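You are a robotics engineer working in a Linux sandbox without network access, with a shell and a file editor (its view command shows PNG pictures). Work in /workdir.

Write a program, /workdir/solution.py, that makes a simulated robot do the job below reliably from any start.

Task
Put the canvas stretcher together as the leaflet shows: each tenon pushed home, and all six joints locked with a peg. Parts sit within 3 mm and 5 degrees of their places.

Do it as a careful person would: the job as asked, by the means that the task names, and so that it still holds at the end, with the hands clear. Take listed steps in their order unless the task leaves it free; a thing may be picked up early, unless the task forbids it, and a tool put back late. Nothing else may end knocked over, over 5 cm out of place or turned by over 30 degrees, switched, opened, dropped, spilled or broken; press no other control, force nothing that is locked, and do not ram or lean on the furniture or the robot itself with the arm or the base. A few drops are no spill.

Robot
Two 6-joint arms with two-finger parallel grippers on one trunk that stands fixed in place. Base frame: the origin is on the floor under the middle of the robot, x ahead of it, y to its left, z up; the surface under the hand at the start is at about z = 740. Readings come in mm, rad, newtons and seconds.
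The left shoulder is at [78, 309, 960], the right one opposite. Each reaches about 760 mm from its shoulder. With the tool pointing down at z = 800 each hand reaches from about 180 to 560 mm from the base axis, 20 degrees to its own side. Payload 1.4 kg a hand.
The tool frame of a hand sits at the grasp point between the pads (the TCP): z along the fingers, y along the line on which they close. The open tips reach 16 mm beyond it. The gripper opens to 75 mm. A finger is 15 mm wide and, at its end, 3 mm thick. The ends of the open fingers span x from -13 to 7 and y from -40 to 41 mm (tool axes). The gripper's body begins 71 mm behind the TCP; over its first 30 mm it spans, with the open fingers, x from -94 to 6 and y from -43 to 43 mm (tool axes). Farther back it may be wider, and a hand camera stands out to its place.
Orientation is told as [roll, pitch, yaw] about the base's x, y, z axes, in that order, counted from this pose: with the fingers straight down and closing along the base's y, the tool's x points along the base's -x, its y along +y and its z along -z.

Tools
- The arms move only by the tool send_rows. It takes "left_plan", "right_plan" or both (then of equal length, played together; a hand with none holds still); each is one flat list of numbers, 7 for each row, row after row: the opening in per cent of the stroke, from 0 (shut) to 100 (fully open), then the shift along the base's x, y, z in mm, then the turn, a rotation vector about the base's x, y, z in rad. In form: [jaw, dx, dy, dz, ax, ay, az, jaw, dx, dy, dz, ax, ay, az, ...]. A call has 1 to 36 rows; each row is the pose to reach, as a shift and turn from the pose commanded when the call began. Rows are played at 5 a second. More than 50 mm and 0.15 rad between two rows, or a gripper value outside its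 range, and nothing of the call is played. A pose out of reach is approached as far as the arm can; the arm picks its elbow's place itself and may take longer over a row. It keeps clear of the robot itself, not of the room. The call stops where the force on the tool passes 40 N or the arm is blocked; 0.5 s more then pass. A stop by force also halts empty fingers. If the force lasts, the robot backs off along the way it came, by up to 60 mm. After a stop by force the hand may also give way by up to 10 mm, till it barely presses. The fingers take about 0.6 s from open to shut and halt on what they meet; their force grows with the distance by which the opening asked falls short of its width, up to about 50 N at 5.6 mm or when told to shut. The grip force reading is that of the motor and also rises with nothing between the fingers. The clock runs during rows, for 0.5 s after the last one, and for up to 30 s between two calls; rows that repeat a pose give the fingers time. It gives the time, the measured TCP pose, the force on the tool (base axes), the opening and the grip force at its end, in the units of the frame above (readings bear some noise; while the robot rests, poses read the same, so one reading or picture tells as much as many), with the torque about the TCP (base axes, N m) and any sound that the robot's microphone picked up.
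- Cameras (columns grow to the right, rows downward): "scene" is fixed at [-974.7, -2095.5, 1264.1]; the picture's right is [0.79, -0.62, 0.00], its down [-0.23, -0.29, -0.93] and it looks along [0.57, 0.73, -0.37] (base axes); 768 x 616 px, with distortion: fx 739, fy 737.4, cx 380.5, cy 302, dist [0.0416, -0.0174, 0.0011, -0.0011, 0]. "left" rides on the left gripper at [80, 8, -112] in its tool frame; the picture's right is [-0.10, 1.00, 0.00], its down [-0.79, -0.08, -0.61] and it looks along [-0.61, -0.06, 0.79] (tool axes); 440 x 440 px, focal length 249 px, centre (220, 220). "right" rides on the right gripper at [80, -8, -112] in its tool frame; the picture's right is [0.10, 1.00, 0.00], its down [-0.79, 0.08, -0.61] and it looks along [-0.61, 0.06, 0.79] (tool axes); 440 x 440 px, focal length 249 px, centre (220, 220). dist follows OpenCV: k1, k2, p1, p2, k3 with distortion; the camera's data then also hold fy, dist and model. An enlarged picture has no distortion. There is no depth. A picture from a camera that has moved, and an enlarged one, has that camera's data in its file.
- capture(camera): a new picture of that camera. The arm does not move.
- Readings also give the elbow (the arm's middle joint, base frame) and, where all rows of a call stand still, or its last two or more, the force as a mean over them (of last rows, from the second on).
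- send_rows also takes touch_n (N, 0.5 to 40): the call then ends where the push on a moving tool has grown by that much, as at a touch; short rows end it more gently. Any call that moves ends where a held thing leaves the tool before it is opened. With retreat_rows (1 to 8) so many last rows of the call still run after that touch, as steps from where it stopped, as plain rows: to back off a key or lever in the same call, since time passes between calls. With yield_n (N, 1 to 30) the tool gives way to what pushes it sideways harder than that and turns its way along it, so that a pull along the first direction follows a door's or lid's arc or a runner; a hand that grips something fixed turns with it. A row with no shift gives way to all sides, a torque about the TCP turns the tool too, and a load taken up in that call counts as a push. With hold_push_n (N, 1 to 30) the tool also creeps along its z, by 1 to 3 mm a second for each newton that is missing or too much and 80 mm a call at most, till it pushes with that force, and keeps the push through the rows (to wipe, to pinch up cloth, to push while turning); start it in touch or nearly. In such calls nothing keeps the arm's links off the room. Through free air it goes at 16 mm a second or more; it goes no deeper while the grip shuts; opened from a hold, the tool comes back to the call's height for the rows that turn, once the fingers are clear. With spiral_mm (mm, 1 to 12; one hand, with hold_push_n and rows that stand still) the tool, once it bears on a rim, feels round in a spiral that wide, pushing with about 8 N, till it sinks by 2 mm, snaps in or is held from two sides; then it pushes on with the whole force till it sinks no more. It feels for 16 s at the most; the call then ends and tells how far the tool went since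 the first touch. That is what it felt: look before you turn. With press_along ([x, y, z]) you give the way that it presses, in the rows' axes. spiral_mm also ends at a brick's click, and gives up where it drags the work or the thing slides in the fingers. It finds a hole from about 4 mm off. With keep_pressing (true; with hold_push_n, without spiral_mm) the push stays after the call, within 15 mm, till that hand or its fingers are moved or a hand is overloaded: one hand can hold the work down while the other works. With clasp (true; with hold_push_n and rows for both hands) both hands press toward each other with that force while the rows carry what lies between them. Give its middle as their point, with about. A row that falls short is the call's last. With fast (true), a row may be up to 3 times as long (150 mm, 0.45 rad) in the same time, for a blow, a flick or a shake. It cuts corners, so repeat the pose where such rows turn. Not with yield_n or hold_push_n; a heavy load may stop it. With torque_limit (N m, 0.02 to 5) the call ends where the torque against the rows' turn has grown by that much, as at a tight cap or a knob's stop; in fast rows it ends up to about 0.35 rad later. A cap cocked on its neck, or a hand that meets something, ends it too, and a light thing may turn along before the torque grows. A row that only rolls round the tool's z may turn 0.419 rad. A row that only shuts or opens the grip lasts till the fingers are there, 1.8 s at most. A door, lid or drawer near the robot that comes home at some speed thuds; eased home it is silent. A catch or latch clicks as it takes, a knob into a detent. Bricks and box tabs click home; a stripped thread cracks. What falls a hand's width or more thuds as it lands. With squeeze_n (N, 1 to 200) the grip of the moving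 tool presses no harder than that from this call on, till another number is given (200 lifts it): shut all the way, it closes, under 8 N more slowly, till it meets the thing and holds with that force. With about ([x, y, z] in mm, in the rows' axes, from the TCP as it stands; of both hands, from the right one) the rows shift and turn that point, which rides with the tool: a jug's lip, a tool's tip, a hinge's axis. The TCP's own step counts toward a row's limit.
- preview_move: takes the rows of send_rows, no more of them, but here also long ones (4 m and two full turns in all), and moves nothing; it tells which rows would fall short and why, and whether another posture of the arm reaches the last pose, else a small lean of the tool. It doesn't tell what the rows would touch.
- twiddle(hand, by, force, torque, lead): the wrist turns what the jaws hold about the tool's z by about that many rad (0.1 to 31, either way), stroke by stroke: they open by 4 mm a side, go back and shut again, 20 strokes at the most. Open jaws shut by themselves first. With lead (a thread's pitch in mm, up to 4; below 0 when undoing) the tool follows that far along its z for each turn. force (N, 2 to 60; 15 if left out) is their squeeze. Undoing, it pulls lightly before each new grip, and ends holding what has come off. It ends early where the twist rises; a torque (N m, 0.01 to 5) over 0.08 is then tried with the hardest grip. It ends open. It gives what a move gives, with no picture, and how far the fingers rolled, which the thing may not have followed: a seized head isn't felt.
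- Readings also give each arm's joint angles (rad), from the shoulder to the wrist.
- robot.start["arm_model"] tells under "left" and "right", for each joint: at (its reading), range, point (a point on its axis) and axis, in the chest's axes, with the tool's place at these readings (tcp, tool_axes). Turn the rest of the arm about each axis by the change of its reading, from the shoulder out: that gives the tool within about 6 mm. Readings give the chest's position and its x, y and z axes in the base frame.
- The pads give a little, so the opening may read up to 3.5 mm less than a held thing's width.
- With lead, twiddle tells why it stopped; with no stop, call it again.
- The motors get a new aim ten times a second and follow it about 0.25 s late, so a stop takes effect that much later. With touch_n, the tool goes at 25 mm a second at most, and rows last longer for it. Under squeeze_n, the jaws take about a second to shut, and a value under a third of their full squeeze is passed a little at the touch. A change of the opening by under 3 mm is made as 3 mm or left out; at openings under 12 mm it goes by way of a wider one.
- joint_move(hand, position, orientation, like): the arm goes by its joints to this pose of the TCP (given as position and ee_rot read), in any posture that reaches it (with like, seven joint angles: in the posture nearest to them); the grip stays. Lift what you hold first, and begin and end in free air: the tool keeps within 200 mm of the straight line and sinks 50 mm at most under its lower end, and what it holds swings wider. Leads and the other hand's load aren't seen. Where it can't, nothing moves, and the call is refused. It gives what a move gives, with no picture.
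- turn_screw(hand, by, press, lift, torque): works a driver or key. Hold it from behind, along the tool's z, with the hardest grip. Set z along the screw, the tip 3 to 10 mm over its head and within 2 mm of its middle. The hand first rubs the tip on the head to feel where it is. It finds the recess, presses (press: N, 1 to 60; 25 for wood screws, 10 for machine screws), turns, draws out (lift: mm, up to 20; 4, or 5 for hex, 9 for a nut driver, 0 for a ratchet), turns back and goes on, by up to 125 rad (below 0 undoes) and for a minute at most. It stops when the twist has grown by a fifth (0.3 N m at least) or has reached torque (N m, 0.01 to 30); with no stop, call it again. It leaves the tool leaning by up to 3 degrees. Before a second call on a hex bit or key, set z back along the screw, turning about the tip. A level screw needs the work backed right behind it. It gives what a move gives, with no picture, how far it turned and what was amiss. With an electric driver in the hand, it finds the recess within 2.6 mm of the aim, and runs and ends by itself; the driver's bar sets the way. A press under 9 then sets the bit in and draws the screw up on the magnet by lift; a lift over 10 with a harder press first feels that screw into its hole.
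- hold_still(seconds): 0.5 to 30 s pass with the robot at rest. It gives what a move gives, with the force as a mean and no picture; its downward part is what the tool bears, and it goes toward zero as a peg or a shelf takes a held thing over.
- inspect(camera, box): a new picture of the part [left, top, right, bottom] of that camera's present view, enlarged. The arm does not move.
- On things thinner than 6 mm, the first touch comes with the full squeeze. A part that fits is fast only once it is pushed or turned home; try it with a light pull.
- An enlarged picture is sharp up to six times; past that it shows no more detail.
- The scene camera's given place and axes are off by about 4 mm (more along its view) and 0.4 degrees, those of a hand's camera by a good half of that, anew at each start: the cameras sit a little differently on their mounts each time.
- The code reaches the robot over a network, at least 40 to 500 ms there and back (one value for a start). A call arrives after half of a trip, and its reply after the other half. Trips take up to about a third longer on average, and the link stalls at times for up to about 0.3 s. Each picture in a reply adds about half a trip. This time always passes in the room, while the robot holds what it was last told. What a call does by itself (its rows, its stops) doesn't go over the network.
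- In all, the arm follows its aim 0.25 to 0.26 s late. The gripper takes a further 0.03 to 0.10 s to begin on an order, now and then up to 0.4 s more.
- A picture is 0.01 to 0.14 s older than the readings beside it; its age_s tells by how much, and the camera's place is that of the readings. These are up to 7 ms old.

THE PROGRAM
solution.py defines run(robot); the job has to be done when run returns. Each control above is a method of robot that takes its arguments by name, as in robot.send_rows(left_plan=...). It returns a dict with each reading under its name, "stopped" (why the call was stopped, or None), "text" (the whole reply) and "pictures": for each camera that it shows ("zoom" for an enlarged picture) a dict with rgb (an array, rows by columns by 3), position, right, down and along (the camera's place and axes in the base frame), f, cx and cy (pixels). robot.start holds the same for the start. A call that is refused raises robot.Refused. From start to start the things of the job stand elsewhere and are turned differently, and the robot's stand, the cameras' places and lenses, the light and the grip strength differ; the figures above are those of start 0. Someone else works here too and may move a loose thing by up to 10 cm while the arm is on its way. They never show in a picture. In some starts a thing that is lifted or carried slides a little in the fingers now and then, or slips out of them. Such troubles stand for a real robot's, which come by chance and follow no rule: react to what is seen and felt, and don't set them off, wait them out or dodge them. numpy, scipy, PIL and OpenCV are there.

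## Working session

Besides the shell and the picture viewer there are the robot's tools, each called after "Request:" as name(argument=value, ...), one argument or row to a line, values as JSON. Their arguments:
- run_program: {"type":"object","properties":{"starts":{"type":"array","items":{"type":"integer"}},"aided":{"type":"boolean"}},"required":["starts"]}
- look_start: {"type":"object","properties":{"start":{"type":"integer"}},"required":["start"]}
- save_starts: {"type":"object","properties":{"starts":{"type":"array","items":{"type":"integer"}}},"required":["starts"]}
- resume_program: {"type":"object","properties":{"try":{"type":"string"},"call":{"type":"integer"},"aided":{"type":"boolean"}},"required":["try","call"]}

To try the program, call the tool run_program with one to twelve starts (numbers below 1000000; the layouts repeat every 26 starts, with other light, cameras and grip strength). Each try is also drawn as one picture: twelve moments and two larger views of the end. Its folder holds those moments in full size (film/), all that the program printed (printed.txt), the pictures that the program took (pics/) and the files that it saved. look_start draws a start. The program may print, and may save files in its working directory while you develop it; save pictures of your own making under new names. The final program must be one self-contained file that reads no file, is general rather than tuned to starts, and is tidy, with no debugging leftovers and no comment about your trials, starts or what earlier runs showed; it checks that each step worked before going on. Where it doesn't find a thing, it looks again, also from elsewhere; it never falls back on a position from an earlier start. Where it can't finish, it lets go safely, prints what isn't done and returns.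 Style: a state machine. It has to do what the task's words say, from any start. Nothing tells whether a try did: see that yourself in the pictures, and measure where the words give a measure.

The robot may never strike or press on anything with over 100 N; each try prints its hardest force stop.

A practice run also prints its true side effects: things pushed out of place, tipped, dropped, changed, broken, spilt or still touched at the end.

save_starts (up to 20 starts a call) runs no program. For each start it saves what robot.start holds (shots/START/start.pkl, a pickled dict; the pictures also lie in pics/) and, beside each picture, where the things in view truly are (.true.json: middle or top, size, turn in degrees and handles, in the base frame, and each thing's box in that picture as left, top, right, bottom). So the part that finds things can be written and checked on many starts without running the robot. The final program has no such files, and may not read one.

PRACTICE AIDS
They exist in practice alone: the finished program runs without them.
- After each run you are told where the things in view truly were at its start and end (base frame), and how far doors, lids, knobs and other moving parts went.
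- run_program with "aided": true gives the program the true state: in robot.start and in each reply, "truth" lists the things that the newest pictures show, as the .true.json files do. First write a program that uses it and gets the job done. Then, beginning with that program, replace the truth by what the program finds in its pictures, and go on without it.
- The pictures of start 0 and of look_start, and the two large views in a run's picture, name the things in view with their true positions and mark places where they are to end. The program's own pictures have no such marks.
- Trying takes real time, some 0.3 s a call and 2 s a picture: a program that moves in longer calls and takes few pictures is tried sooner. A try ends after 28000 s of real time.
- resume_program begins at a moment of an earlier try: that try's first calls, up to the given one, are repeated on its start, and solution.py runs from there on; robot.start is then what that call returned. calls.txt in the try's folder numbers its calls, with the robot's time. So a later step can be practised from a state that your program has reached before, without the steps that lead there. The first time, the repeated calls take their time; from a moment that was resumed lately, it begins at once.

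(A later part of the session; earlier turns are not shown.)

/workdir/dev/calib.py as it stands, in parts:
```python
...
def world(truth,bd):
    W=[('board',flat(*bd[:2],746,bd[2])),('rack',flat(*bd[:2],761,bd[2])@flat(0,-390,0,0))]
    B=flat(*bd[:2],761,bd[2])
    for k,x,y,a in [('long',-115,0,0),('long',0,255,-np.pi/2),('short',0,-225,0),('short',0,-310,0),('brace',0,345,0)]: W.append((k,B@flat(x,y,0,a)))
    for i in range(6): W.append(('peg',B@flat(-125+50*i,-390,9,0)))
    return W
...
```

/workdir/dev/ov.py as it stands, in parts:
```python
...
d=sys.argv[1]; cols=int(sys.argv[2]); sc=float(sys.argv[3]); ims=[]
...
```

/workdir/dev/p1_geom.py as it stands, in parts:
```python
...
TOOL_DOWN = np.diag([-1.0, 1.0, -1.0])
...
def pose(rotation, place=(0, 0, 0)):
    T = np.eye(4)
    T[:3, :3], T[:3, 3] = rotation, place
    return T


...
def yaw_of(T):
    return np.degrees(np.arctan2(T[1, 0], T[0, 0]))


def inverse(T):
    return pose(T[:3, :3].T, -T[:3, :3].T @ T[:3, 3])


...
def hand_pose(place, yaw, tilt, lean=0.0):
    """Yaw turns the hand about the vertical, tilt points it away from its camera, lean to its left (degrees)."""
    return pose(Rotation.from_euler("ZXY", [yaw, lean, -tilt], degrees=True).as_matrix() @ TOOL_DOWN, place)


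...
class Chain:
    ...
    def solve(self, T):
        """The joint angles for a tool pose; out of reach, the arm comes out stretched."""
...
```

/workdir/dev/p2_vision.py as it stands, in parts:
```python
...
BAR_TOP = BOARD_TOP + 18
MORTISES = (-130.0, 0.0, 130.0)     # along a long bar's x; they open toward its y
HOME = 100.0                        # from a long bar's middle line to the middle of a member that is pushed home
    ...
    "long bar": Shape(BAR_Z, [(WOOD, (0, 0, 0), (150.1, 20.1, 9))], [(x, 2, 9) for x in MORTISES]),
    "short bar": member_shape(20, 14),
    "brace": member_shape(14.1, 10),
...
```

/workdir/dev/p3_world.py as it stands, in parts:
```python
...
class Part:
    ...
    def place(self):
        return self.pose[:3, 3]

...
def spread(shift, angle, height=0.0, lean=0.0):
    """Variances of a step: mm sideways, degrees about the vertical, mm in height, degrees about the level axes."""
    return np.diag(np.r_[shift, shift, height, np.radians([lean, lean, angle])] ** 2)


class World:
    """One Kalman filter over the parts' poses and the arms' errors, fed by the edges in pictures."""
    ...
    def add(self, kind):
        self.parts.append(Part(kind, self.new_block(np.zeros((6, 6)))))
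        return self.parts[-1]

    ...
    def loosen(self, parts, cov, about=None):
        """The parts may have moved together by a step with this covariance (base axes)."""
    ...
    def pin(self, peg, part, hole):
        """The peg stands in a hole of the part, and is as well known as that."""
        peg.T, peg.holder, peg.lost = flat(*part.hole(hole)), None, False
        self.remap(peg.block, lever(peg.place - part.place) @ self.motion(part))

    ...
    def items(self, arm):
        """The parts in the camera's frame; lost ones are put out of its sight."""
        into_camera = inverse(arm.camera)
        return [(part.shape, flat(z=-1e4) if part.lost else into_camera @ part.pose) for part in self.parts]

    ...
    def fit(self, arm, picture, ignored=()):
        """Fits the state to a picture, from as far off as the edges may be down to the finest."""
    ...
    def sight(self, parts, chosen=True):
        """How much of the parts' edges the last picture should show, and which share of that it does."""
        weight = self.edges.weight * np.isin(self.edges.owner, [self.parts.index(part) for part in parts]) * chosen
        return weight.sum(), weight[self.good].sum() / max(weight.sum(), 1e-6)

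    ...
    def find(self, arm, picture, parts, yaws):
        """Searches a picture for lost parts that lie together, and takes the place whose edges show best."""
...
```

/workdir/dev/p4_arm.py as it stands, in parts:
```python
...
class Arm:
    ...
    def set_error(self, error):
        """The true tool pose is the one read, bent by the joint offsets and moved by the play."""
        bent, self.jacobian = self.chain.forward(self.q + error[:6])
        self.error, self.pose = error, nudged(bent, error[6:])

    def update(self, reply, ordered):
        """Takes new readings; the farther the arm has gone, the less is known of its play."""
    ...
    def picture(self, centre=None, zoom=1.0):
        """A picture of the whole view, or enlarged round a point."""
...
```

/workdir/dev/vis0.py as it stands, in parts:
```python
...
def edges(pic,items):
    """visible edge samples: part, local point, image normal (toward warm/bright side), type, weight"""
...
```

```bash
cd /workdir; cat dev/p3_world.py; cat dev/p4_arm.py
```

```text
# ---------------------------------------------------------------- what is believed about the parts and the arms

class Part:
    """A thing on the bench; T is its pose in the base frame, or in the tool frame of the hand that holds it."""

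    def __init__(self, kind, block):
        self.kind, self.shape, self.block = kind, SHAPES[kind], block
        self.T, self.holder, self.lost = np.eye(4), None, True

    @property
    def pose(self):
        return self.T if self.holder is None else self.holder.pose @ self.T

    @property
    def place(self):
        return self.pose[:3, 3]

    def hole(self, index):
        return apply(self.pose, self.shape.holes[index])


def spread(shift, angle, height=0.0, lean=0.0):
    """Variances of a step: mm sideways, degrees about the vertical, mm in height, degrees about the level axes."""
    return np.diag(np.r_[shift, shift, height, np.radians([lean, lean, angle])] ** 2)


class World:
    """One Kalman filter over the parts' poses and the arms' errors, fed by the edges in pictures."""

    def __init__(self):
        self.parts, self.arms = [], []
        self.cov = np.zeros((0, 0))
        self.edges = self.good = None           # of the last picture, and which of them are where they should be

    def new_block(self, cov):
        n = len(self.cov)
        self.cov = np.pad(self.cov, (0, len(cov)))
        self.cov[n:, n:] = cov
        return slice(n, n + len(cov))

    def add(self, kind):
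        self.parts.append(Part(kind, self.new_block(np.zeros((6, 6)))))
        return self.parts[-1]

    def motion(self, thing):
        """Maps a change of the state to the step of a part or an arm, at its origin and in base axes."""
        G = np.zeros((6, len(self.cov)))
        if not isinstance(thing, Part):
            G[:, thing.block] = np.hstack([thing.jacobian, np.eye(6)])
        elif thing.holder is None:
            G[:, thing.block] = np.eye(6)
        else:
            G = lever(thing.place - thing.holder.place) @ self.motion(thing.holder)
            G[:, thing.block] = both_axes(thing.holder.pose[:3, :3])
        return G

    def remap(self, block, rows):
        F = np.eye(len(self.cov))
        F[block] = rows
        self.cov = F @ self.cov @ F.T

    def loosen(self, parts, cov, about=None):
        """The parts may have moved together by a step with this covariance (base axes)."""
        about = parts[0].place if about is None else about
        G = np.zeros((len(self.cov), 6))
        for part in parts:
            axes = np.eye(3) if part.holder is None else part.holder.pose[:3, :3].T
            G[part.block] = both_axes(axes) @ lever(part.place - about)
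        self.cov = self.cov + G @ cov @ G.T

    def set_holder(self, part, arm):
        T, G = part.pose, self.motion(part)
        if arm is not None:
            G = both_axes(arm.pose[:3, :3].T) @ (G - lever(part.place - arm.place) @ self.motion(arm))
            T = inverse(arm.pose) @ T
        self.remap(part.block, G)
        part.T, part.holder = T, arm

    def lay_flat(self, part):
        self.set_holder(part, None)
        part.T = flat(*part.place[:2], part.shape.height, yaw_of(part.T))
        self.remap(part.block, np.diag([1.0, 1, 0, 0, 0, 1]) @ self.motion(part))

    def put(self, parts, T, cov):
        """Starts afresh with parts that lie together, the first of them at T."""
        change = T @ inverse(parts[0].pose)
        for part in parts:
            part.T, part.holder, part.lost = change @ part.pose, None, False
            self.remap(part.block, 0)
            self.lay_flat(part)
        self.loosen(parts, cov)

    def pin(self, peg, part, hole):
        """The peg stands in a hole of the part, and is as well known as that."""
        peg.T, peg.holder, peg.lost = flat(*part.hole(hole)), None, False
        self.remap(peg.block, lever(peg.place - part.place) @ self.motion(part))

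    def against(self, a, b):
        """Maps a change of the state to the step of a against b, at the origin of a."""
        return self.motion(a) - lever(a.place - b.place) @ self.motion(b)

    def snapshot(self):
        return [(part.T, part.holder, part.lost) for part in self.parts], [arm.error for arm in self.arms], self.cov

    def restore(self, snapshot, change=None):
        parts, errors, self.cov = snapshot
        change = np.zeros(len(self.cov)) if change is None else change
        for part, (T, holder, lost) in zip(self.parts, parts):
            part.T, part.holder, part.lost = nudged(T, change[part.block]), holder, lost
        for arm, error in zip(self.arms, errors):
            arm.set_error(error + change[arm.block])

    def items(self, arm):
        """The parts in the camera's frame; lost ones are put out of its sight."""
        into_camera = inverse(arm.camera)
        return [(part.shape, flat(z=-1e4) if part.lost else into_camera @ part.pose) for part in self.parts]

    def equations(self, arm, picture, edges):
        """For each part in view: which edges are its own, how far they miss, how that depends on its step, depth."""
        camera = arm.camera
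        for index in np.unique(edges.owner):
            part, own = self.parts[index], edges.owner == index
            points, normal = apply(part.pose, edges.points[own]), edges.normal[own]
            seen = apply(inverse(camera), points)
            miss = ((edges.pixels[own] - picture.project(seen)) * normal).sum(1)
            pull = np.c_[normal, -(normal * seen[:, :2]).sum(1) / seen[:, 2]] * picture.f / seen[:, 2:] @ camera[:3, :3].T
            yield part, own, miss, np.c_[pull, np.cross(points - part.place, pull)], seen[:, 2]

    def fit(self, arm, picture, ignored=()):
        """Fits the state to a picture, from as far off as the edges may be down to the finest."""
        used = [part not in ignored for part in self.parts]
        prior, n, finest = self.snapshot(), len(self.cov), 2.5 * picture.zoom ** 0.7
        reach, change, cov = 3 * finest, np.zeros(n), self.cov
        for part, _, _, J, _ in self.equations(arm, picture, Edges(picture, self.items(arm), finest, used)):
            G = J @ self.against(part, arm)
            reach = max(reach, min(3 * np.sqrt(np.percentile((G @ self.cov * G).sum(1), 80)), 36 * picture.zoom ** 0.5))
        for reach in np.geomspace(reach, finest, int(np.log(reach / finest) / 0.55) + 2):
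            edges = Edges(picture, self.items(arm), reach, used)
            trust = edges.weight * edges.found * (edges.sort != PLAIN if reach > 8 else 1)
            for _ in range(3):
                H, b = np.zeros((n, n)), np.zeros(n)
                for part, own, miss, J, depth in self.equations(arm, picture, edges):
                    noise = np.maximum(0.3 * reach, 0.6 * picture.f / depth).clip(1.0)
                    weight = trust[own] / noise ** 2 / (1 + (miss / (0.7 * noise)) ** 2)
                    G = self.against(part, arm)
                    H += G.T @ (J.T @ (J * weight[:, None])) @ G
                    b += G.T @ (J.T @ (weight * miss))
                cov = np.linalg.solve(np.eye(n) + self.cov @ H, self.cov)
                change = cov @ (b + H @ change)
                self.restore(prior, change)
        self.cov = (cov + cov.T) / 2
        tolerance = 0.9 + 0.7 * picture.zoom
        self.edges = Edges(picture, self.items(arm), 2 * tolerance, [True] * len(self.parts))
        self.good = self.edges.found & (np.abs(self.edges.miss) < tolerance)

    def sight(self, parts, chosen=True):
        """How much of the parts' edges the last picture should show, and which share of that it does."""
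        weight = self.edges.weight * np.isin(self.edges.owner, [self.parts.index(part) for part in parts]) * chosen
        return weight.sum(), weight[self.good].sum() / max(weight.sum(), 1e-6)

    def contradicted(self, parts):
        """Whether the last picture shows that the parts are not where they are believed."""
        (shown, share), (ends, share_of_ends) = self.sight(parts), self.sight(parts, self.edges.across)
        return (shown > 12 and share < 0.55) or (ends > 10 and share_of_ends < 0.4)

    def confirmed(self, parts):
        (shown, share), (ends, share_of_ends) = self.sight(parts), self.sight(parts, self.edges.across)
        return shown > 25 and share > 0.8 and ends > 5 and share_of_ends > 0.7

    def find(self, arm, picture, parts, yaws):
        """Searches a picture for lost parts that lie together, and takes the place whose edges show best."""
        first, before, best = parts[0], self.snapshot(), None
        view = TopView(picture, arm.camera, first.shape.height, self.items(arm))
        square = np.array([(-1, -1, 0), (1, -1, 0), (1, 1, 0), (-1, 1, 0)])
        footprint = np.array([apply(inverse(first.pose) @ part.pose, middle + half * square)
                              for part in parts for _, middle, half in part.shape.blocks])
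        is_board = first.kind == "board"
        for T in view.best_places(view.grey() if is_board else view.wood(), footprint, yaws, 4):
            self.put(parts, T, spread(25, 4) if is_board else spread(8, 3))
            self.fit(arm, picture)
            shown, share = self.sight(parts)
            merit = shown * (share - 0.6)
            if (shown > 40 and share > 0.6 if is_board else self.confirmed(parts)) and (best is None or merit > best[0]):
                best = merit, self.snapshot(), self.edges, self.good
            self.restore(before)
        if best is not None:
            self.restore(best[1])
            self.edges, self.good = best[2:]
        return best is not None


# ---------------------------------------------------------------- arms

FULL_GAP = 75.0
SAFE_Z = BAR_TOP + 68                                       # a hand this high clears all parts, also with a peg in it
PLAY = spread(1.3, 0.3, 1.3, 0.3)                           # of the tool's pose, beyond what joint offsets account for
SWING = np.array([1, -1, 1, -1, 1, 1]) * 0.022              # overcomes the joints' friction
STIFFNESS = np.array([80, 80, 80, 10, 10, 10]) * 1000.0     # N mm a rad


class Arm:
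    def __init__(self, robot, world, side):
        self.robot, self.world, self.side = robot, world, side
        self.chain, self.mount = Chain(robot.start, side), MOUNTS[side]
        self.error, self.jaw = np.zeros(12), FULL_GAP
        self.take_readings(robot.start)
        self.aim, self.sag = self.read, np.zeros(6)         # the pose last commanded; what a load takes off it
        offsets = np.linalg.inv(np.eye(6) / np.radians(2.2) ** 2 + self.jacobian[:3].T @ self.jacobian[:3] / 8.0 ** 2)
        self.block = world.new_block(np.block([[offsets, np.zeros((6, 6))], [np.zeros((6, 6)), PLAY]]))
        world.arms.append(self)

    @property
    def place(self):
        return self.pose[:3, 3]

    @property
    def camera(self):
        return self.pose @ self.mount

    @property
    def held(self):
        return [part for part in self.world.parts if part.holder is self]

    @property
    def other(self):
        return next(arm for arm in self.world.arms if arm is not self)

    def take_readings(self, reply):
        angles = Rotation.from_euler("xyz", reply[self.side + "_ee_rot"]).as_matrix()
        self.read = pose(angles @ TOOL_DOWN, reply[self.side + "_position"])
        self.q = self.chain.solve(self.read)
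        self.gap, self.force = reply[self.side + "_finger_gap"], np.array(reply[self.side + "_ft_force"])
        self.set_error(self.error)

    def set_error(self, error):
        """The true tool pose is the one read, bent by the joint offsets and moved by the play."""
        bent, self.jacobian = self.chain.forward(self.q + error[:6])
        self.error, self.pose = error, nudged(bent, error[6:])

    def update(self, reply, ordered):
        """Takes new readings; the farther the arm has gone, the less is known of its play."""
        before = self.read
        self.take_readings(reply)
        kept = np.exp(-(distance(before, self.read, 150) + (8 if ordered else 0)) / 300)
        play = slice(self.block.start + 6, self.block.stop)
        self.world.remap(play, kept * np.eye(len(self.world.cov))[play])
        self.world.cov[play, play] += (1 - kept ** 2) * PLAY
        self.set_error(np.r_[self.error[:6], kept * self.error[6:]])

    def reading_for(self, T):
        """The pose that will be read when the tool truly is at T."""
        return self.chain.bent(nudged(T, -self.error[6:]), -self.error[:6])

    def reaches(self, poses):
        """Whether the arm can go through these poses, one after the other, with some room to spare."""
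        last = None
        for T in poses:
            q = self.chain.solve(T) - self.error[:6]
            if self.chain.room(q) < 0.08 or (last is not None and np.abs(q - last).max() > 1.5):
                return False
            last = q
        return True

    def give(self, force, point):
        """How far the soft joints give when the tool exerts this force at a point."""
        return self.jacobian.T @ np.r_[force, np.cross(point - self.place, force)] / STIFFNESS

    def shivering(self, poses, sizes):
        return [self.chain.bent(T, SWING * size * (-1) ** i) for i, (T, size) in enumerate(zip(poses, sizes))]

    def move(self, *goals, jaw=None, pace=30.0, shake=False):
        """Goes in straight lines through true poses; a shake that dies down leaves the joints right on their aim."""
        self.jaw = self.jaw if jaw is None else jaw
        poses = [self.aim]
        for T in goals:
            poses += line(poses[-1], nudged(self.reading_for(T), self.sag), pace)
        play({self: poses[1:] + self.shivering(poses[-1:] * 14, np.linspace(1, 0, 14) if shake else [0])})
        if shake and self.held:
            self.sag = step_between(self.read, self.aim)
        elif shake:
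            self.aim = self.read

    def settle(self, T, tolerance=1.3, tries=3, **options):
        """Moves until the readings say that the tool is at T."""
        for _ in range(tries):
            self.move(T, shake=True, **options)
            miss = step_between(self.pose, T)
            if np.linalg.norm(miss[:3] * [1, 1, 0.6]) + 60 * np.linalg.norm(miss[3:]) < tolerance:
                break

    def travel(self, T, **options):
        """Goes up, across with all joints moving evenly, and down to T."""
        start, end = (shifted(P, UP * max(0, SAFE_Z - P[2, 3])) for P in (self.pose, T))
        a, b = self.chain.solve(start), self.chain.solve(end)
        shares = np.linspace(0, 1, int(max(np.abs(b - a).max() / 0.075, distance(start, end, 0) / 25)) + 2)
        across = [self.chain.forward(a + (b - a) * share)[0] for share in shares[1:-1]]
        lowest = min(start[2, 3], end[2, 3])
        self.move(start, *(shifted(P, UP * max(0, lowest - P[2, 3])) for P in across), end, T, **{"pace": 40, **options})

    def set_jaw(self, jaw):
        self.jaw = jaw
        play({self: [self.aim] * 4})

    def picture(self, centre=None, zoom=1.0):
        """A picture of the whole view, or enlarged round a point."""
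        plain = self.robot.start["pictures"][self.side]
        if centre is None:
            data = self.robot.capture(camera=self.side)["pictures"][self.side]
        else:
            size, (x, y, z) = len(plain["rgb"]), apply(inverse(self.camera), centre)
            half = int(size / 2 / zoom)
            u, v = (int(np.clip(size / 2 + plain["f"] * c / max(z, 1), half, size - half)) for c in (x, y))
            data = self.robot.inspect(camera=self.side, box=[u - half, v - half, u + half, v + half])["pictures"]["zoom"]
        hidden = [apply(inverse(self.mount), hull) for hull in hand_hulls(self.gap)[:2]]
        hidden += [apply(inverse(self.camera) @ self.other.pose, hull) for hull in hand_hulls(self.other.gap)]
        return Picture(data, plain["f"], hidden)


def play(plans):
    """Plays lists of commanded poses, of one arm or of both together."""
    first, total = next(iter(plans)), max(map(len, plans.values()))
    for start in range(0, total, 36):
        count = min(36, total - start)
        pieces = {arm: (poses[start:] + poses[-1:] * count)[:count] for arm, poses in plans.items()}
        reply = first.robot.send_rows(**{
            arm.side + "_plan": [float(v) for T in poses for v in (100 * arm.jaw / FULL_GAP, *step_between(arm.aim, T))]
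            for arm, poses in pieces.items()})
        for arm in first.world.arms:
            arm.update(reply, arm in plans)
        for arm, poses in pieces.items():
            arm.aim = arm.read if reply["stopped"] else poses[-1]
        if reply["stopped"]:
            raise Setback(reply["stopped"])
```

```bash
cd /workdir; cat dev/x3.py; cat dev/dbg.py; cat dev/xh.py; cat dev/x2.py; cat dev/ov.py dev/mont.py; cat shots/2/pics/000_scene.true.json | head -c 2500
```

```text
def run(robot):
    x=X(robot,(555,61,-1)); w,L,R,P=x.w,x.L,x.R,x.P; A=P['A']; s=P['s1']
    x.grab(R,s,(-10,0,10.5),0,22)
    R.move(shifted(R.pose,(0,0,30))); x.look(R); print('in hand',show(s.T),'world',show(s.pose))
    def goal(d,z=0.5): return A.pose@flat(HOME_X+d,-130,z)@inverse(s.T)
    def back(d,h): return hand_pose(apply(A.pose,(-20-14.9-d,-130,8+h)),np.degrees(yaw_of(A.pose))-90,18,50)
    R.move(goal(40,20)); x.look(R)
    L.move(hand_pose((380,100,880),-40,20),jaw=0); x.look(L,(20,12,7,4,2.5)); L.move(back(20,60)); x.look(L,(20,12,7,4,2.5)); x.settle(L,back(15,20),tries=1); x.look(L)
    x.settle(R,goal(36)); x.look(R); print('rel',show(inverse(A.pose)@s.pose),w.doubt(s,A))
    x.settle(L,back(5,0)); x.look(L); print('rel',show(inverse(A.pose)@s.pose),w.doubt(s,A))
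    for d in (20,4):
        R.move(goal(d),pace=4); w.loosen([A],spread(3,1.5,0,0)); w.loosen([s],spread(0.3,0.3)); x.look(R); x.look(L); print('rel',show(inverse(A.pose)@s.pose),'A',show(A.pose),R.force)
    goals={L:L.reading_for(back(0,0)),R:R.reading_for(goal(0))}
    L.move(back(-3,0),pace=3)
    n=A.pose[:3,0]; bias={L:np.zeros(6),R:np.zeros(6)}; dirs={L:n,R:-n}
    cq={}; both=True
    for F in (1.5,3,4.5,6,8,10,12,14,16,19,22,25):
        plans={}
        for a in goals:
            miss=step_between(a.read,goals[a]); miss[:3]-=n*(miss[:3]@n)*(a is R)
            q=a.chain.solve(goals[a],a.q)[0]; bias[a]+=0.4*np.linalg.solve(a.jacobian,miss)
            pt=apply(a.pose,(-1,0,15)) if a is L else apply(a.pose,(-3,0,6))
            dq=a.give(F*dirs[a],pt)+bias[a]; aim=a.chain.bent(goals[a],q,dq); cq[a]=q+dq
            st=step_between(a.aim,aim); plans[a]=[nudged(a.aim,st*min(1,(i+1)/5)) for i in range(8)]
        r=play(plans); w.loosen([A],spread(3,1.5,1,1)); w.loosen([s],spread(0.5,0.5))
        for a in goals: w.cov[a.block,a.block]+=np.diag([0]*6+[1,1,1,1e-4,1e-4,1e-4])
        x.look(R,(10,5,2.5)); x.look(L,(10,5,2.5))
        print('F',F,'rel',show(inverse(A.pose)@s.pose),'A',show(A.pose),'tip',apply(inverse(A.pose)@L.pose,(0,0,16)))
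        for a in goals:
            m=step_between(goals[a],a.read)
            print('    ',a.side,'off',m[:3],np.degrees(m[3:]),'F',a.force,'dq',(1000*(cq[a]-a.q)).round(),'bias',(1000*bias[a]).round())
        if max(np.linalg.norm(step_between(goals[a],a.read)[:3]) for a in goals)>25: break
    play({a:[nudged(a.aim,step_between(a.aim,goals[a])*(i+1)/12) for i in range(12)] for a in goals})
    L.move(shifted(L.pose,(-20,0,60)))
    R.set_jaw(60); w.set_holder(s,None); w.lay_flat(s,BAR_Z); w.lay_flat(A,BAR_Z); w.loosen([s],spread(2,1,0,0)); w.loosen([A],spread(2,1,0,0))
    R.move(shifted(R.pose,(-50,0,50))); x.look(R,(16,8,4,2.5)); print('rel',show(inverse(A.pose)@s.pose))
    x.look(R,centre=apply(A.pose,(10,-130,9)),zoom=4); print('rel',show(inverse(A.pose)@s.pose))

import pickle as _pk
np.set_printoptions(precision=2, suppress=True, linewidth=170)
_N=[0]
def draw(pic,ed,sc=2):
    im=cv2.resize(pic.rgb,None,fx=sc,fy=sc,interpolation=cv2.INTER_CUBIC).copy()
    col=[(0,255,0),(0,0,255),(255,255,0),(0,255,255),(255,0,255)]
    tol=0.9+0.7*pic.zoom
    for uv,t,ok,m,n in zip(ed.pixels,ed.sort,ed.found,ed.miss,ed.normal):
        p=((uv-m*n+.5)*sc-.5).round().astype(int); c=col[t] if ok and abs(m)<tol else (255,0,0)
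        cv2.circle(im,tuple(map(int,p)),1,c,-1)
    return np.ascontiguousarray(im[::-1,::-1])
def dump(pic,world,tag=''):
    im=draw(pic,world.edges); _N[0]+=1
    cv2.putText(im,tag,(5,40),0,0.8,(0,255,0),2)
    cv2.imwrite('o%03d.jpg'%_N[0],im[...,::-1],[1,88])
    print('  pic',_N[0],tag,' '.join('%s:%d/%.2f'%(p.name,p.shown,p.agreement) for p in world.parts if p.shown>3))
def show(T): 
    return '[%.1f %.1f %.1f | %.1f %.1f %.1f]'%(*T[:3,3],*Rotation.from_matrix(T[:3,:3]).as_euler('xyz',degrees=True))
def world_from_layout(w,bd):
    B=flat(bd[0],bd[1],BAR_Z,np.radians(bd[2])); P={}
    def add(n,k,x,y,z=0,a=0): P[n]=w.add(n,k,B@flat(x,y,z,a),spread(0.5,0.2,0,0))
    add('board','board',0,0,-15); add('rack','rack',0,-390); add('A','long',-115,0); add('B','long',0,255,0,-np.pi/2)
    add('s1','short',0,-225); add('s2','short',0,-310); add('br','brace',0,345)
    for i in range(6): add('p%d'%i,'peg',-125+50*i,-390,9)
    return P
class X:
    def __init__(s,robot,bd):
        s.robot=robot; s.w=w=World(); s.L=L=Arm(robot,w,'left'); s.R=R=Arm(robot,w,'right'); s.P=world_from_layout(w,bd)
        R.move(hand_pose((400,-350,900),0,10),hand_pose((480,-250,880),0,10)); s.look(R,(30,20,12,7,4,2.5))
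        L.move(hand_pose((400,350,900),0,10),hand_pose((500,250,880),0,15)); s.look(L,(30,20,12,7,4,2.5))
    def look(s,a,reaches=(8,4,2.5),tag='',**k):
        pic=a.picture(**k); s.w.cov=s.w.fit(a,pic,[r*pic.zoom**.7 for r in reaches]); dump(pic,s.w,tag); return pic
    def settle(s,a,T,**k):
        a.settle(T,**k); m=step_between(a.pose,T); print('  settle',m[:3],np.degrees(m[3:]))
    def grab(s,a,part,local,yaw,tilt,jaw=62):
        def T(h): return hand_pose(apply(part.pose,local)+[0,0,h],np.degrees(yaw_of(part.pose))+yaw,tilt)
        a.move(T(50),jaw=jaw); s.look(a,(16,8,4,2.5)); s.settle(a,T(22),tries=1); s.look(a); s.settle(a,T(1)); s.look(a)
        a.set_jaw(0); print('gap',a.gap,a.force)
        s.w.loosen([part],spread(1.5,1.5,0.5,1)); s.look(a); s.w.set_holder(part,a); s.w.loosen([part],spread(0.5,0.5))
import pickle
def run(robot):
    w=World(); L=Arm(robot,w,'left'); R=Arm(robot,w,'right'); log=[]
    def shot(a):
        r=robot.capture(camera=a.side); log.append((a.side,r))
    for a,s in ((L,1),(R,-1)):
        a.travel(hand_pose((430,330*s+40,920),0,0)); shot(a)
    for a,s in ((R,-1),(L,1)):
        a.travel(hand_pose((450,160*s+40,915),-10*s,5)); shot(a)
        a.travel(hand_pose((440,20*s+40,900),-25*s,12)); shot(a)
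        a.travel(hand_pose((330,380*s,900),0,10))
    pickle.dump((robot.start,log),open('log.pkl','wb'))
import sys,cv2,numpy as np
d=sys.argv[1]; cols=int(sys.argv[2]); sc=float(sys.argv[3]); ims=[]
for n in sys.argv[4:]:
    im=cv2.imread(f'/workdir/runs/{d}/o{int(n):03d}.jpg'); top=im[:50].copy(); im=im[230:].copy(); im[:50,:400]=top[:,:400]
    cv2.putText(im,n,(800,40),0,1,(0,255,255),2); ims.append(cv2.resize(im,None,fx=sc,fy=sc,interpolation=cv2.INTER_AREA))
while len(ims)%cols: ims.append(ims[0]*0)
cv2.imwrite('/tmp/m.png',np.vstack([np.hstack(ims[i:i+cols]) for i in range(0,len(ims),cols)]))
import sys
from PIL import Image, ImageDraw
def mont(files,out='/tmp/m.png',cols=3,scale=1,flip=False):
    ims=[Image.open(f).convert('RGB') for f in files]
    if flip: ims=[i.rotate(180) for i in ims]
    ims=[i.resize((int(i.width*scale),int(i.height*scale)),Image.LANCZOS) for i in ims]
    w=max(i.width for i in ims);h=max(i.height for i in ims)
    cols=min(cols,len(ims))
    W=Image.new('RGB',(w*cols,h*((len(ims)+cols-1)//cols)))
    for k,i in enumerate(ims):
        ImageDraw.Draw(i).text((3,3),files[k].split('/')[-1],fill=(0,255,0))
        W.paste(i,((k%cols)*w,(k//cols)*h))
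    W.save(out)
if __name__=='__main__':
    mont(sys.argv[4:],cols=int(sys.argv[1]),scale=float(sys.argv[2]),flip=sys.argv[3]=='1')
{"time_s": 0.0, "things": [{"name": "long stretcher bar", "centre": [449.0, 45.0, 761.0], "size": [300.0, 40.0, 18.0], "yaw": -91.0, "tilt": 0, "foot_top_z": [752.0, 770.0], "box": [308, 157, 366, 177]}, {"name": "long stretcher bar", "centre": [568.0, 298.0, 761.0], "size": [300.0, 40.0, 18.0], "yaw": 179.0, "tilt": 0, "foot_top_z": [752.0, 770.0], "box": [294, 146, 363, 158]}, {"name": "short stretcher bar", "centre": [561.0, -182.0, 761.0], "size": [40.0, 224.0, 18.0], "yaw": -91.0, "tilt": 0, "foot_top_z": [752.0, 770.0], "box": [372, 167, 433, 180]}, {"name": "short stretcher bar", "centre": [559.0, -267.0, 761.0], "size": [40.0, 224.0, 18.0], "yaw": -91.0, "tilt": 0, "foot_top_z": [752.0, 770.0], "box": [388, 171, 449, 184]}, {"name": "narrow cross brace", "centre": [569.0, 388.0, 761.0], "size": [28.0, 224.0, 18.0], "yaw": -91.0, "tilt": 0, "foot_top_z": [752.0, 770.0], "box": [294, 144, 340, 153]}, {"name": "locking peg", "centre": [433.0, -345.0, 768.0], "size": [16.0, 16.0, 31.0], "yaw": -91.0, "tilt": 0, "foot_top_z": [753.0, 784.0], "box": [399, 180, 405, 185]}, {"name": "locking peg", "centre": [483.0, -345.0, 768.0], "size": [16.0, 16.0, 31.0], "yaw": -91.0, "tilt": 0, "foot_top_z": [753.0, 784.0], "box": [412, 177, 418, 183]}, {"name": "locking peg", "centre": [533.0, -346.0, 768.0], "size": [16.0, 16.0, 31.0], "yaw": -91.0, "tilt": 0, "foot_top_z": [753.0, 784.0], "box": [425, 176, 431, 181]}, {"name": "locking peg", "centre": [583.0, -347.0, 768.0], "size": [16.0, 16.0, 31.0], "yaw": -91.0, "tilt": 0, "foot_top_z": [753.0, 784.0], "box": [439, 174, 444, 180]}, {"name": "locking peg", "centre": [633.0, -348.0, 768.0], "size":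 [16.0, 16.0, 31.0], "yaw": -91.0, "tilt": 0, "foot_top_z": [753.0, 784.0], "box": [452, 172, 457, 177]}, {"name": "locking peg", "centre": [683.0, -348.0, 768.0], "size": [16.0, 16.0, 31.0], "yaw": -91.0, "tilt": 0, "foot_top_z": [753.0, 784.0], "box": [464, 171, 469, 175]}]}
```

View /workdir/start0/pics/000_scene.png

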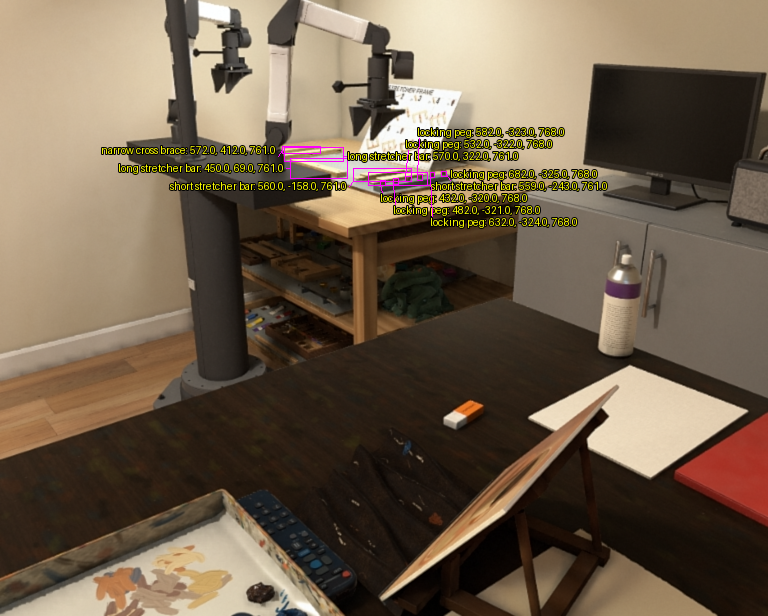

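```bash
cd /workdir; ls runs/016_start2 runs/016_start2/pics; python3 dev/mont.py 3 1 1 runs/016_start2/pics/*left.png runs/016_start2/pics/*right.png; ls shots; cat runs/016_start2/calls.txt | head -30
```

```text
runs/016_start2:
calls.txt
film
film.png
log.pkl
pics
printed.txt
solution.py

runs/016_start2/pics:
000_left.json
000_left.png
000_right.json
000_right.png
000_scene.json
000_scene.png
002_left.json
002_left.png
005_right.json
005_right.png
007_right.json
007_right.png
010_right.json
010_right.png
014_left.json
014_left.png
017_left.json
017_left.png
0
1
10
11
12
13
14
15
16
17
18
19
2
20
21
22
23
24
25
3
4
5
6
7
8
9
1 2.7 s send_rows
2 3.1 s capture
3 7.1 s send_rows
4 7.3 s capture
5 10.3 s send_rows
6 10.6 s capture
7 13.3 s send_rows
8 13.6 s capture
9 19.0 s send_rows
10 21.8 s send_rows
11 22.1 s capture
12 24.8 s send_rows
13 25.1 s capture
14 29.5 s send_rows
```

View /tmp/m.png

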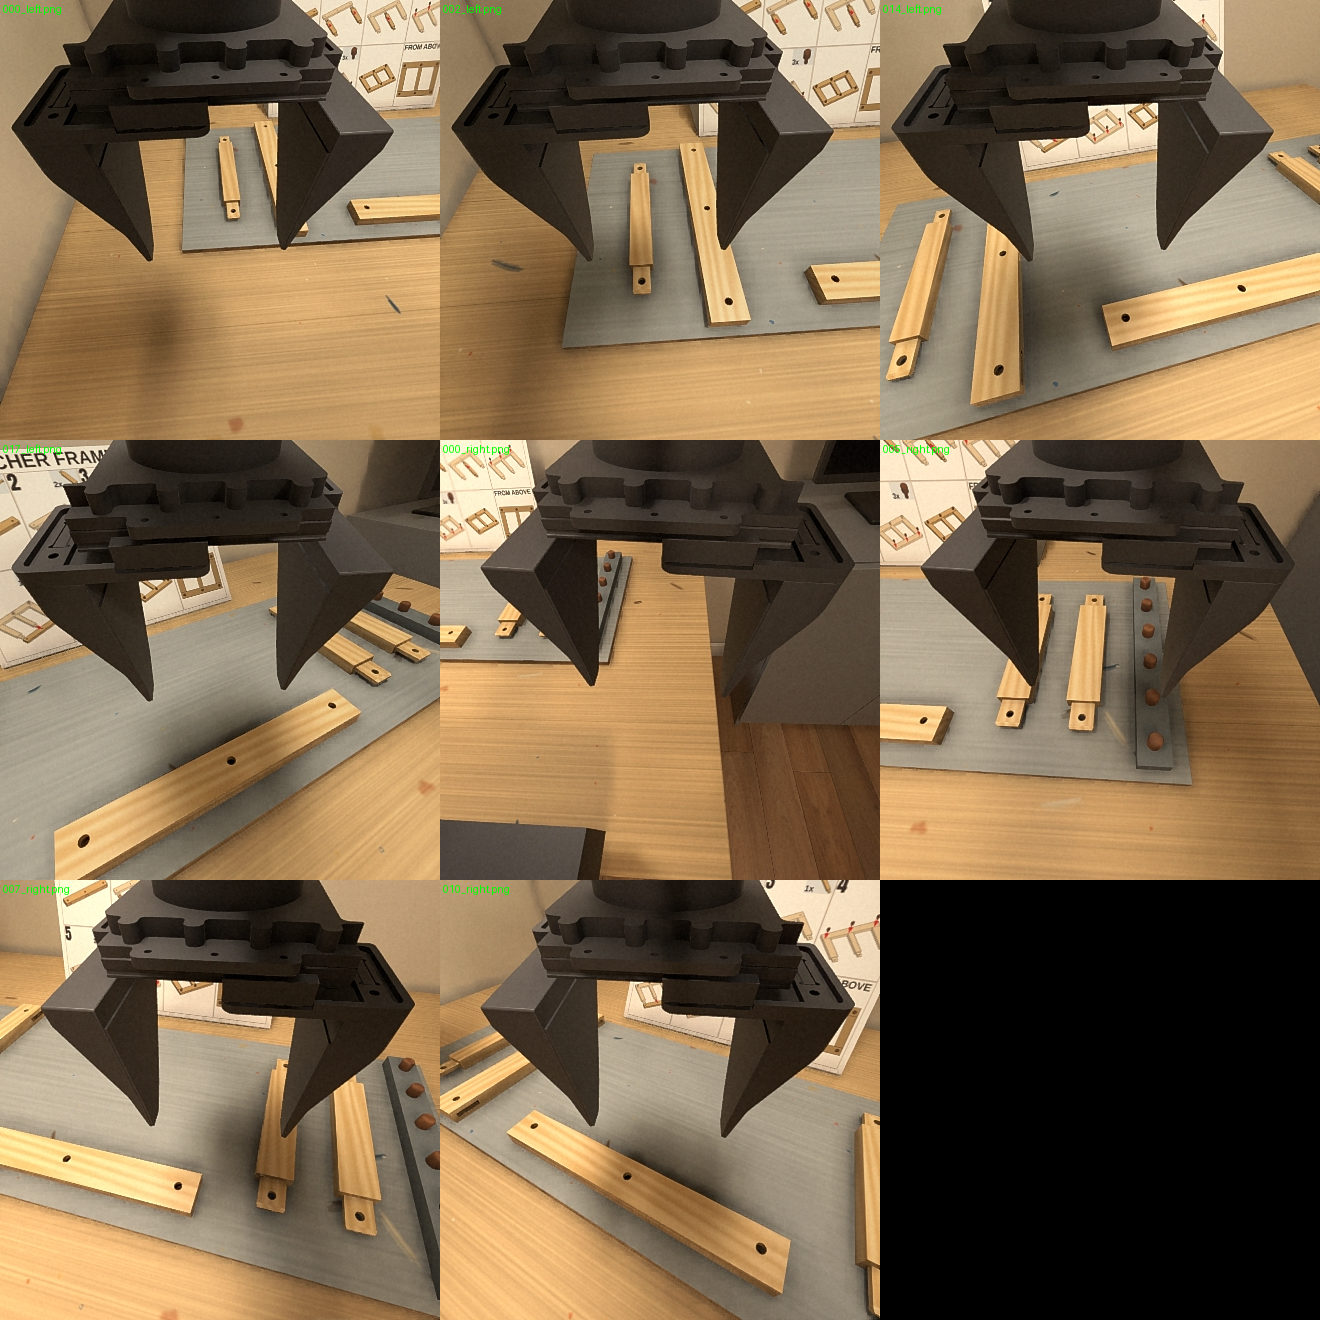

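```bash
cd /workdir; cat > dev/dbg.py <<'EOF'

np.set_printoptions(precision=2, suppress=True, linewidth=170)
_N=[0]
def draw(pic,world,sc=2):
    ed=world.edges
    im=cv2.resize(pic.rgb,None,fx=sc,fy=sc,interpolation=cv2.INTER_CUBIC).copy()
    col=[(0,255,0),(0,0,255),(255,255,0),(0,255,255),(255,0,255)]
    for uv,t,ok,m,n in zip(ed.pixels,ed.sort,world.good,ed.miss,ed.normal):
        p=((uv-m*n+.5)*sc-.5).round().astype(int); c=col[t] if ok else (255,0,0)
        cv2.circle(im,tuple(map(int,p)),1,c,-1)
    return np.ascontiguousarray(im[::-1,::-1])
def pname(world,p):
    return {'board':'bd','long bar':'L','short bar':'s','brace':'br','peg':'p'}[p.kind]+str(world.parts.index(p))
def sights(world):
    out=[]
    for p in world.parts:
        a,b=world.sight([p]); c,d=world.sight([p],world.edges.across)
        if a>3: out.append('%s:%d/%.2f(%d/%.1f)'%(pname(world,p),a,b,c,d))
    return ' '.join(out)
def dump(pic,world,tag='',folder='.'):
    im=draw(pic,world); _N[0]+=1
    cv2.putText(im,tag,(5,40),0,0.8,(0,255,0),2)
    cv2.imwrite(folder+'/o%03d.jpg'%_N[0],im[...,::-1],[1,85])
    print('  pic',_N[0],tag,sights(world))
def show(T):
    return '[%.1f %.1f %.1f | %.1f %.1f %.1f]'%(*T[:3,3],*Rotation.from_matrix(T[:3,:3]).as_euler('xyz',degrees=True))
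EOF
cat > dev/off1.py <<'EOF'
import sys,pickle,json,time,os,glob
src=''.join(open(f).read() for f in sorted(glob.glob('/workdir/dev/p[1-4]_*.py')))+open('/workdir/dev/dbg.py').read()
exec(compile(src,'sol','exec'))
class Fake:
    def __init__(s,start): s.start=start; s.reply=None
    def capture(s,camera): return s.reply
def test(k,verbose=True):
    start,log=pickle.load(open(f'/workdir/runs/016_start{k}/log.pkl','rb'))
    rb=Fake(start); w=World(); arms={s:Arm(rb,w,s) for s in ('left','right')}
    board=w.add('board'); bars=[w.add(n) for n in ('long bar','long bar','short bar','short bar','brace')]; pegs=[w.add('peg') for _ in range(6)]
    os.makedirs(f'/workdir/runs/off{k}',exist_ok=True); _N[0]=0
    for side,r in [log[i] for i in (1,0,2,3,4,5)]:
        a=arms[side]; rb.reply=r
        for b in arms.values(): b.update(r,b is a)
        t=time.time(); pic=a.picture()
        if board.lost:
            ok=w.find(a,pic,[board],(-8,-4,0,4,8))
            if ok:
                for i,p in enumerate(pegs): w.pin(p,board,i); w.loosen([p],spread(0.3,0))
        w.fit(a,pic)
        tried=set()
        for p in bars:
            if p.lost and p.kind not in tried:
                if not w.find(a,pic,[p],range(0,180,6)): tried.add(p.kind)
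        if verbose: dump(pic,w,side,f'/workdir/runs/off{k}'); print('    time %.1f'%(time.time()-t))
    truth=json.load(open(f'/workdir/shots/{k}/pics/000_scene.true.json'))['things']
    out=[]
    for p in bars+pegs[::5]:
        if p.lost: out.append(pname(w,p)+' LOST'); continue
        t=min(truth,key=lambda t:np.linalg.norm(np.array(t['centre'][:2])-p.place[:2]))
        dy=(yaw_of(p.pose)-t['yaw']+45)%90-45
        out.append('%s %.1f %.1f %.1f'%(pname(w,p),*(p.place[:2]-t['centre'][:2]),dy if p.kind!='peg' else 0))
    print(k,show(board.pose),' | '.join(out),[round(yaw_of(b.pose)) for b in bars[:2]])
    return w
if __name__=='__main__':
    for k in sys.argv[2:]: test(int(k),sys.argv[1]=='1')
EOF
python3 dev/off1.py 1 2
```

```text
Traceback (most recent call last):
  File "/workdir/dev/off1.py", line 36, in <module>
    for k in sys.argv[2:]: test(int(k),sys.argv[1]=='1')
                           ~~~~^^^^^^^^^^^^^^^^^^^^^^^^^
  File "/workdir/dev/off1.py", line 14, in test
    for b in arms.values(): b.update(r,b is a)
                            ~~~~~~~~^^^^^^^^^^
  File "sol", line 645, in update
  File "sol", line 631, in take_readings
KeyError: 'left_ee_rot'
```

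```bash
cd /workdir; python3 -c "
import pickle
s,l=pickle.load(open('runs/016_start2/log.pkl','rb'))
print(l[0][1].keys()); print(l[0][1]['text']); print({k:v for k,v in l[0][1]['pictures']['left'].items() if k!='rgb'}); print({k:v for k,v in s['pictures']['left'].items() if k!='rgb'}); print(s['left_position'],s['left_ee_rot'])"
```

```text
dict_keys(['stopped', 'text', 'taken', 'pictures'])
taken
{'position': array([ 349.2,  378.8, 1031.9]), 'right': array([0.0987, 0.9951, 0.0019]), 'down': array([ 0.7842, -0.079 ,  0.6154]), 'along': array([ 0.6127, -0.0593, -0.7882]), 'f': 249.1, 'cx': 220.0, 'cy': 220.0, 'age_s': 0.099}
{'position': array([ 211.9,  430.2, 1083.1]), 'right': array([0.0972, 0.9952, 0.0079]), 'down': array([ 0.789 , -0.0819,  0.6088]), 'along': array([ 0.6067, -0.053 , -0.7932]), 'f': 249.1, 'cx': 220.0, 'cy': 220.0, 'age_s': 0.091}
[290.6, 423.1, 970.8] [0.009, 0.004, 0.002]
```

```bash
cd /workdir; python3 - <<'EOF'
s=open('dev/off1.py').read()
s=s.replace("        for b in arms.values(): b.update(r,b is a)\n","""        cam=lambda d: pose(Rotation.from_matrix(np.c_[d['right'],d['down'],d['along']]).as_matrix(),d['position'])
        r0=pose(Rotation.from_euler('xyz',start[side+'_ee_rot']).as_matrix()@TOOL_DOWN,start[side+'_position'])
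        T=cam(r['pictures'][side])@inverse(cam(start['pictures'][side]))@r0
        rr=dict(start); rr[side+'_position']=T[:3,3]; rr[side+'_ee_rot']=Rotation.from_matrix(T[:3,:3]@TOOL_DOWN).as_euler('xyz')
        a.update(rr,True)
        b=a.other; b.q=b.chain.solve(hand_pose((250,480*(1 if b.side=='left' else -1),1000),0,0)); b.set_error(b.error)
""")
open('dev/off1.py','w').write(s)
EOF
python3 dev/off1.py 1 2 && python3 dev/ov.py off2 3 0.7 1 2 3 4 5 6
```

```text
  pic 1 right bd0:104/0.97(65/1.0) s3:53/0.99(15/1.0) s4:40/0.98(11/1.0) br5:28/0.72(12/0.6) p6:11/1.00(1/1.0) p7:10/1.00(1/1.0) p8:9/1.00(2/1.0) p9:8/1.00(2/1.0) p10:8/1.00(2/1.0)
    time 9.3
  pic 2 left bd0:100/1.00(80/1.0) L1:88/1.00(25/1.0) br5:93/1.00(22/1.0)
    time 4.5
  pic 3 right bd0:127/1.00(104/1.0) L1:3/1.00(0/0.0) L2:135/0.48(21/0.5) s3:53/1.00(19/1.0) s4:17/1.00(0/1.0) p8:6/1.00(1/1.0) p9:11/1.00(3/1.0) p10:10/1.00(3/1.0) p11:9/1.00(3/1.0)
    time 2.4
  pic 4 right bd0:112/1.00(103/1.0) L1:45/1.00(7/1.0) L2:52/0.79(3/0.0) br5:28/0.99(4/0.9)
    time 1.7
  pic 5 left bd0:122/1.00(115/1.0) L1:95/0.99(27/1.0) L2:27/0.61(8/0.5) br5:90/1.00(27/1.0)
    time 2.0
  pic 6 left bd0:119/1.00(106/1.0) L2:149/0.59(39/0.1) s3:34/0.99(10/1.0) p7:4/1.00(1/1.0) p8:7/1.00(2/1.0)
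    time 2.1
2 [559.6 39.0 752.0 | -0.0 -0.0 -1.8] L1 -0.4 -3.4 -0.7 | L2 LOST | s3 -9.2 -4.3 -0.8 | s4 -9.2 -4.4 -1.1 | br5 1.0 -3.9 -0.6 | p6 -10.4 -2.0 0.0 | p11 -10.6 -6.8 0.0 [178, 0]
```

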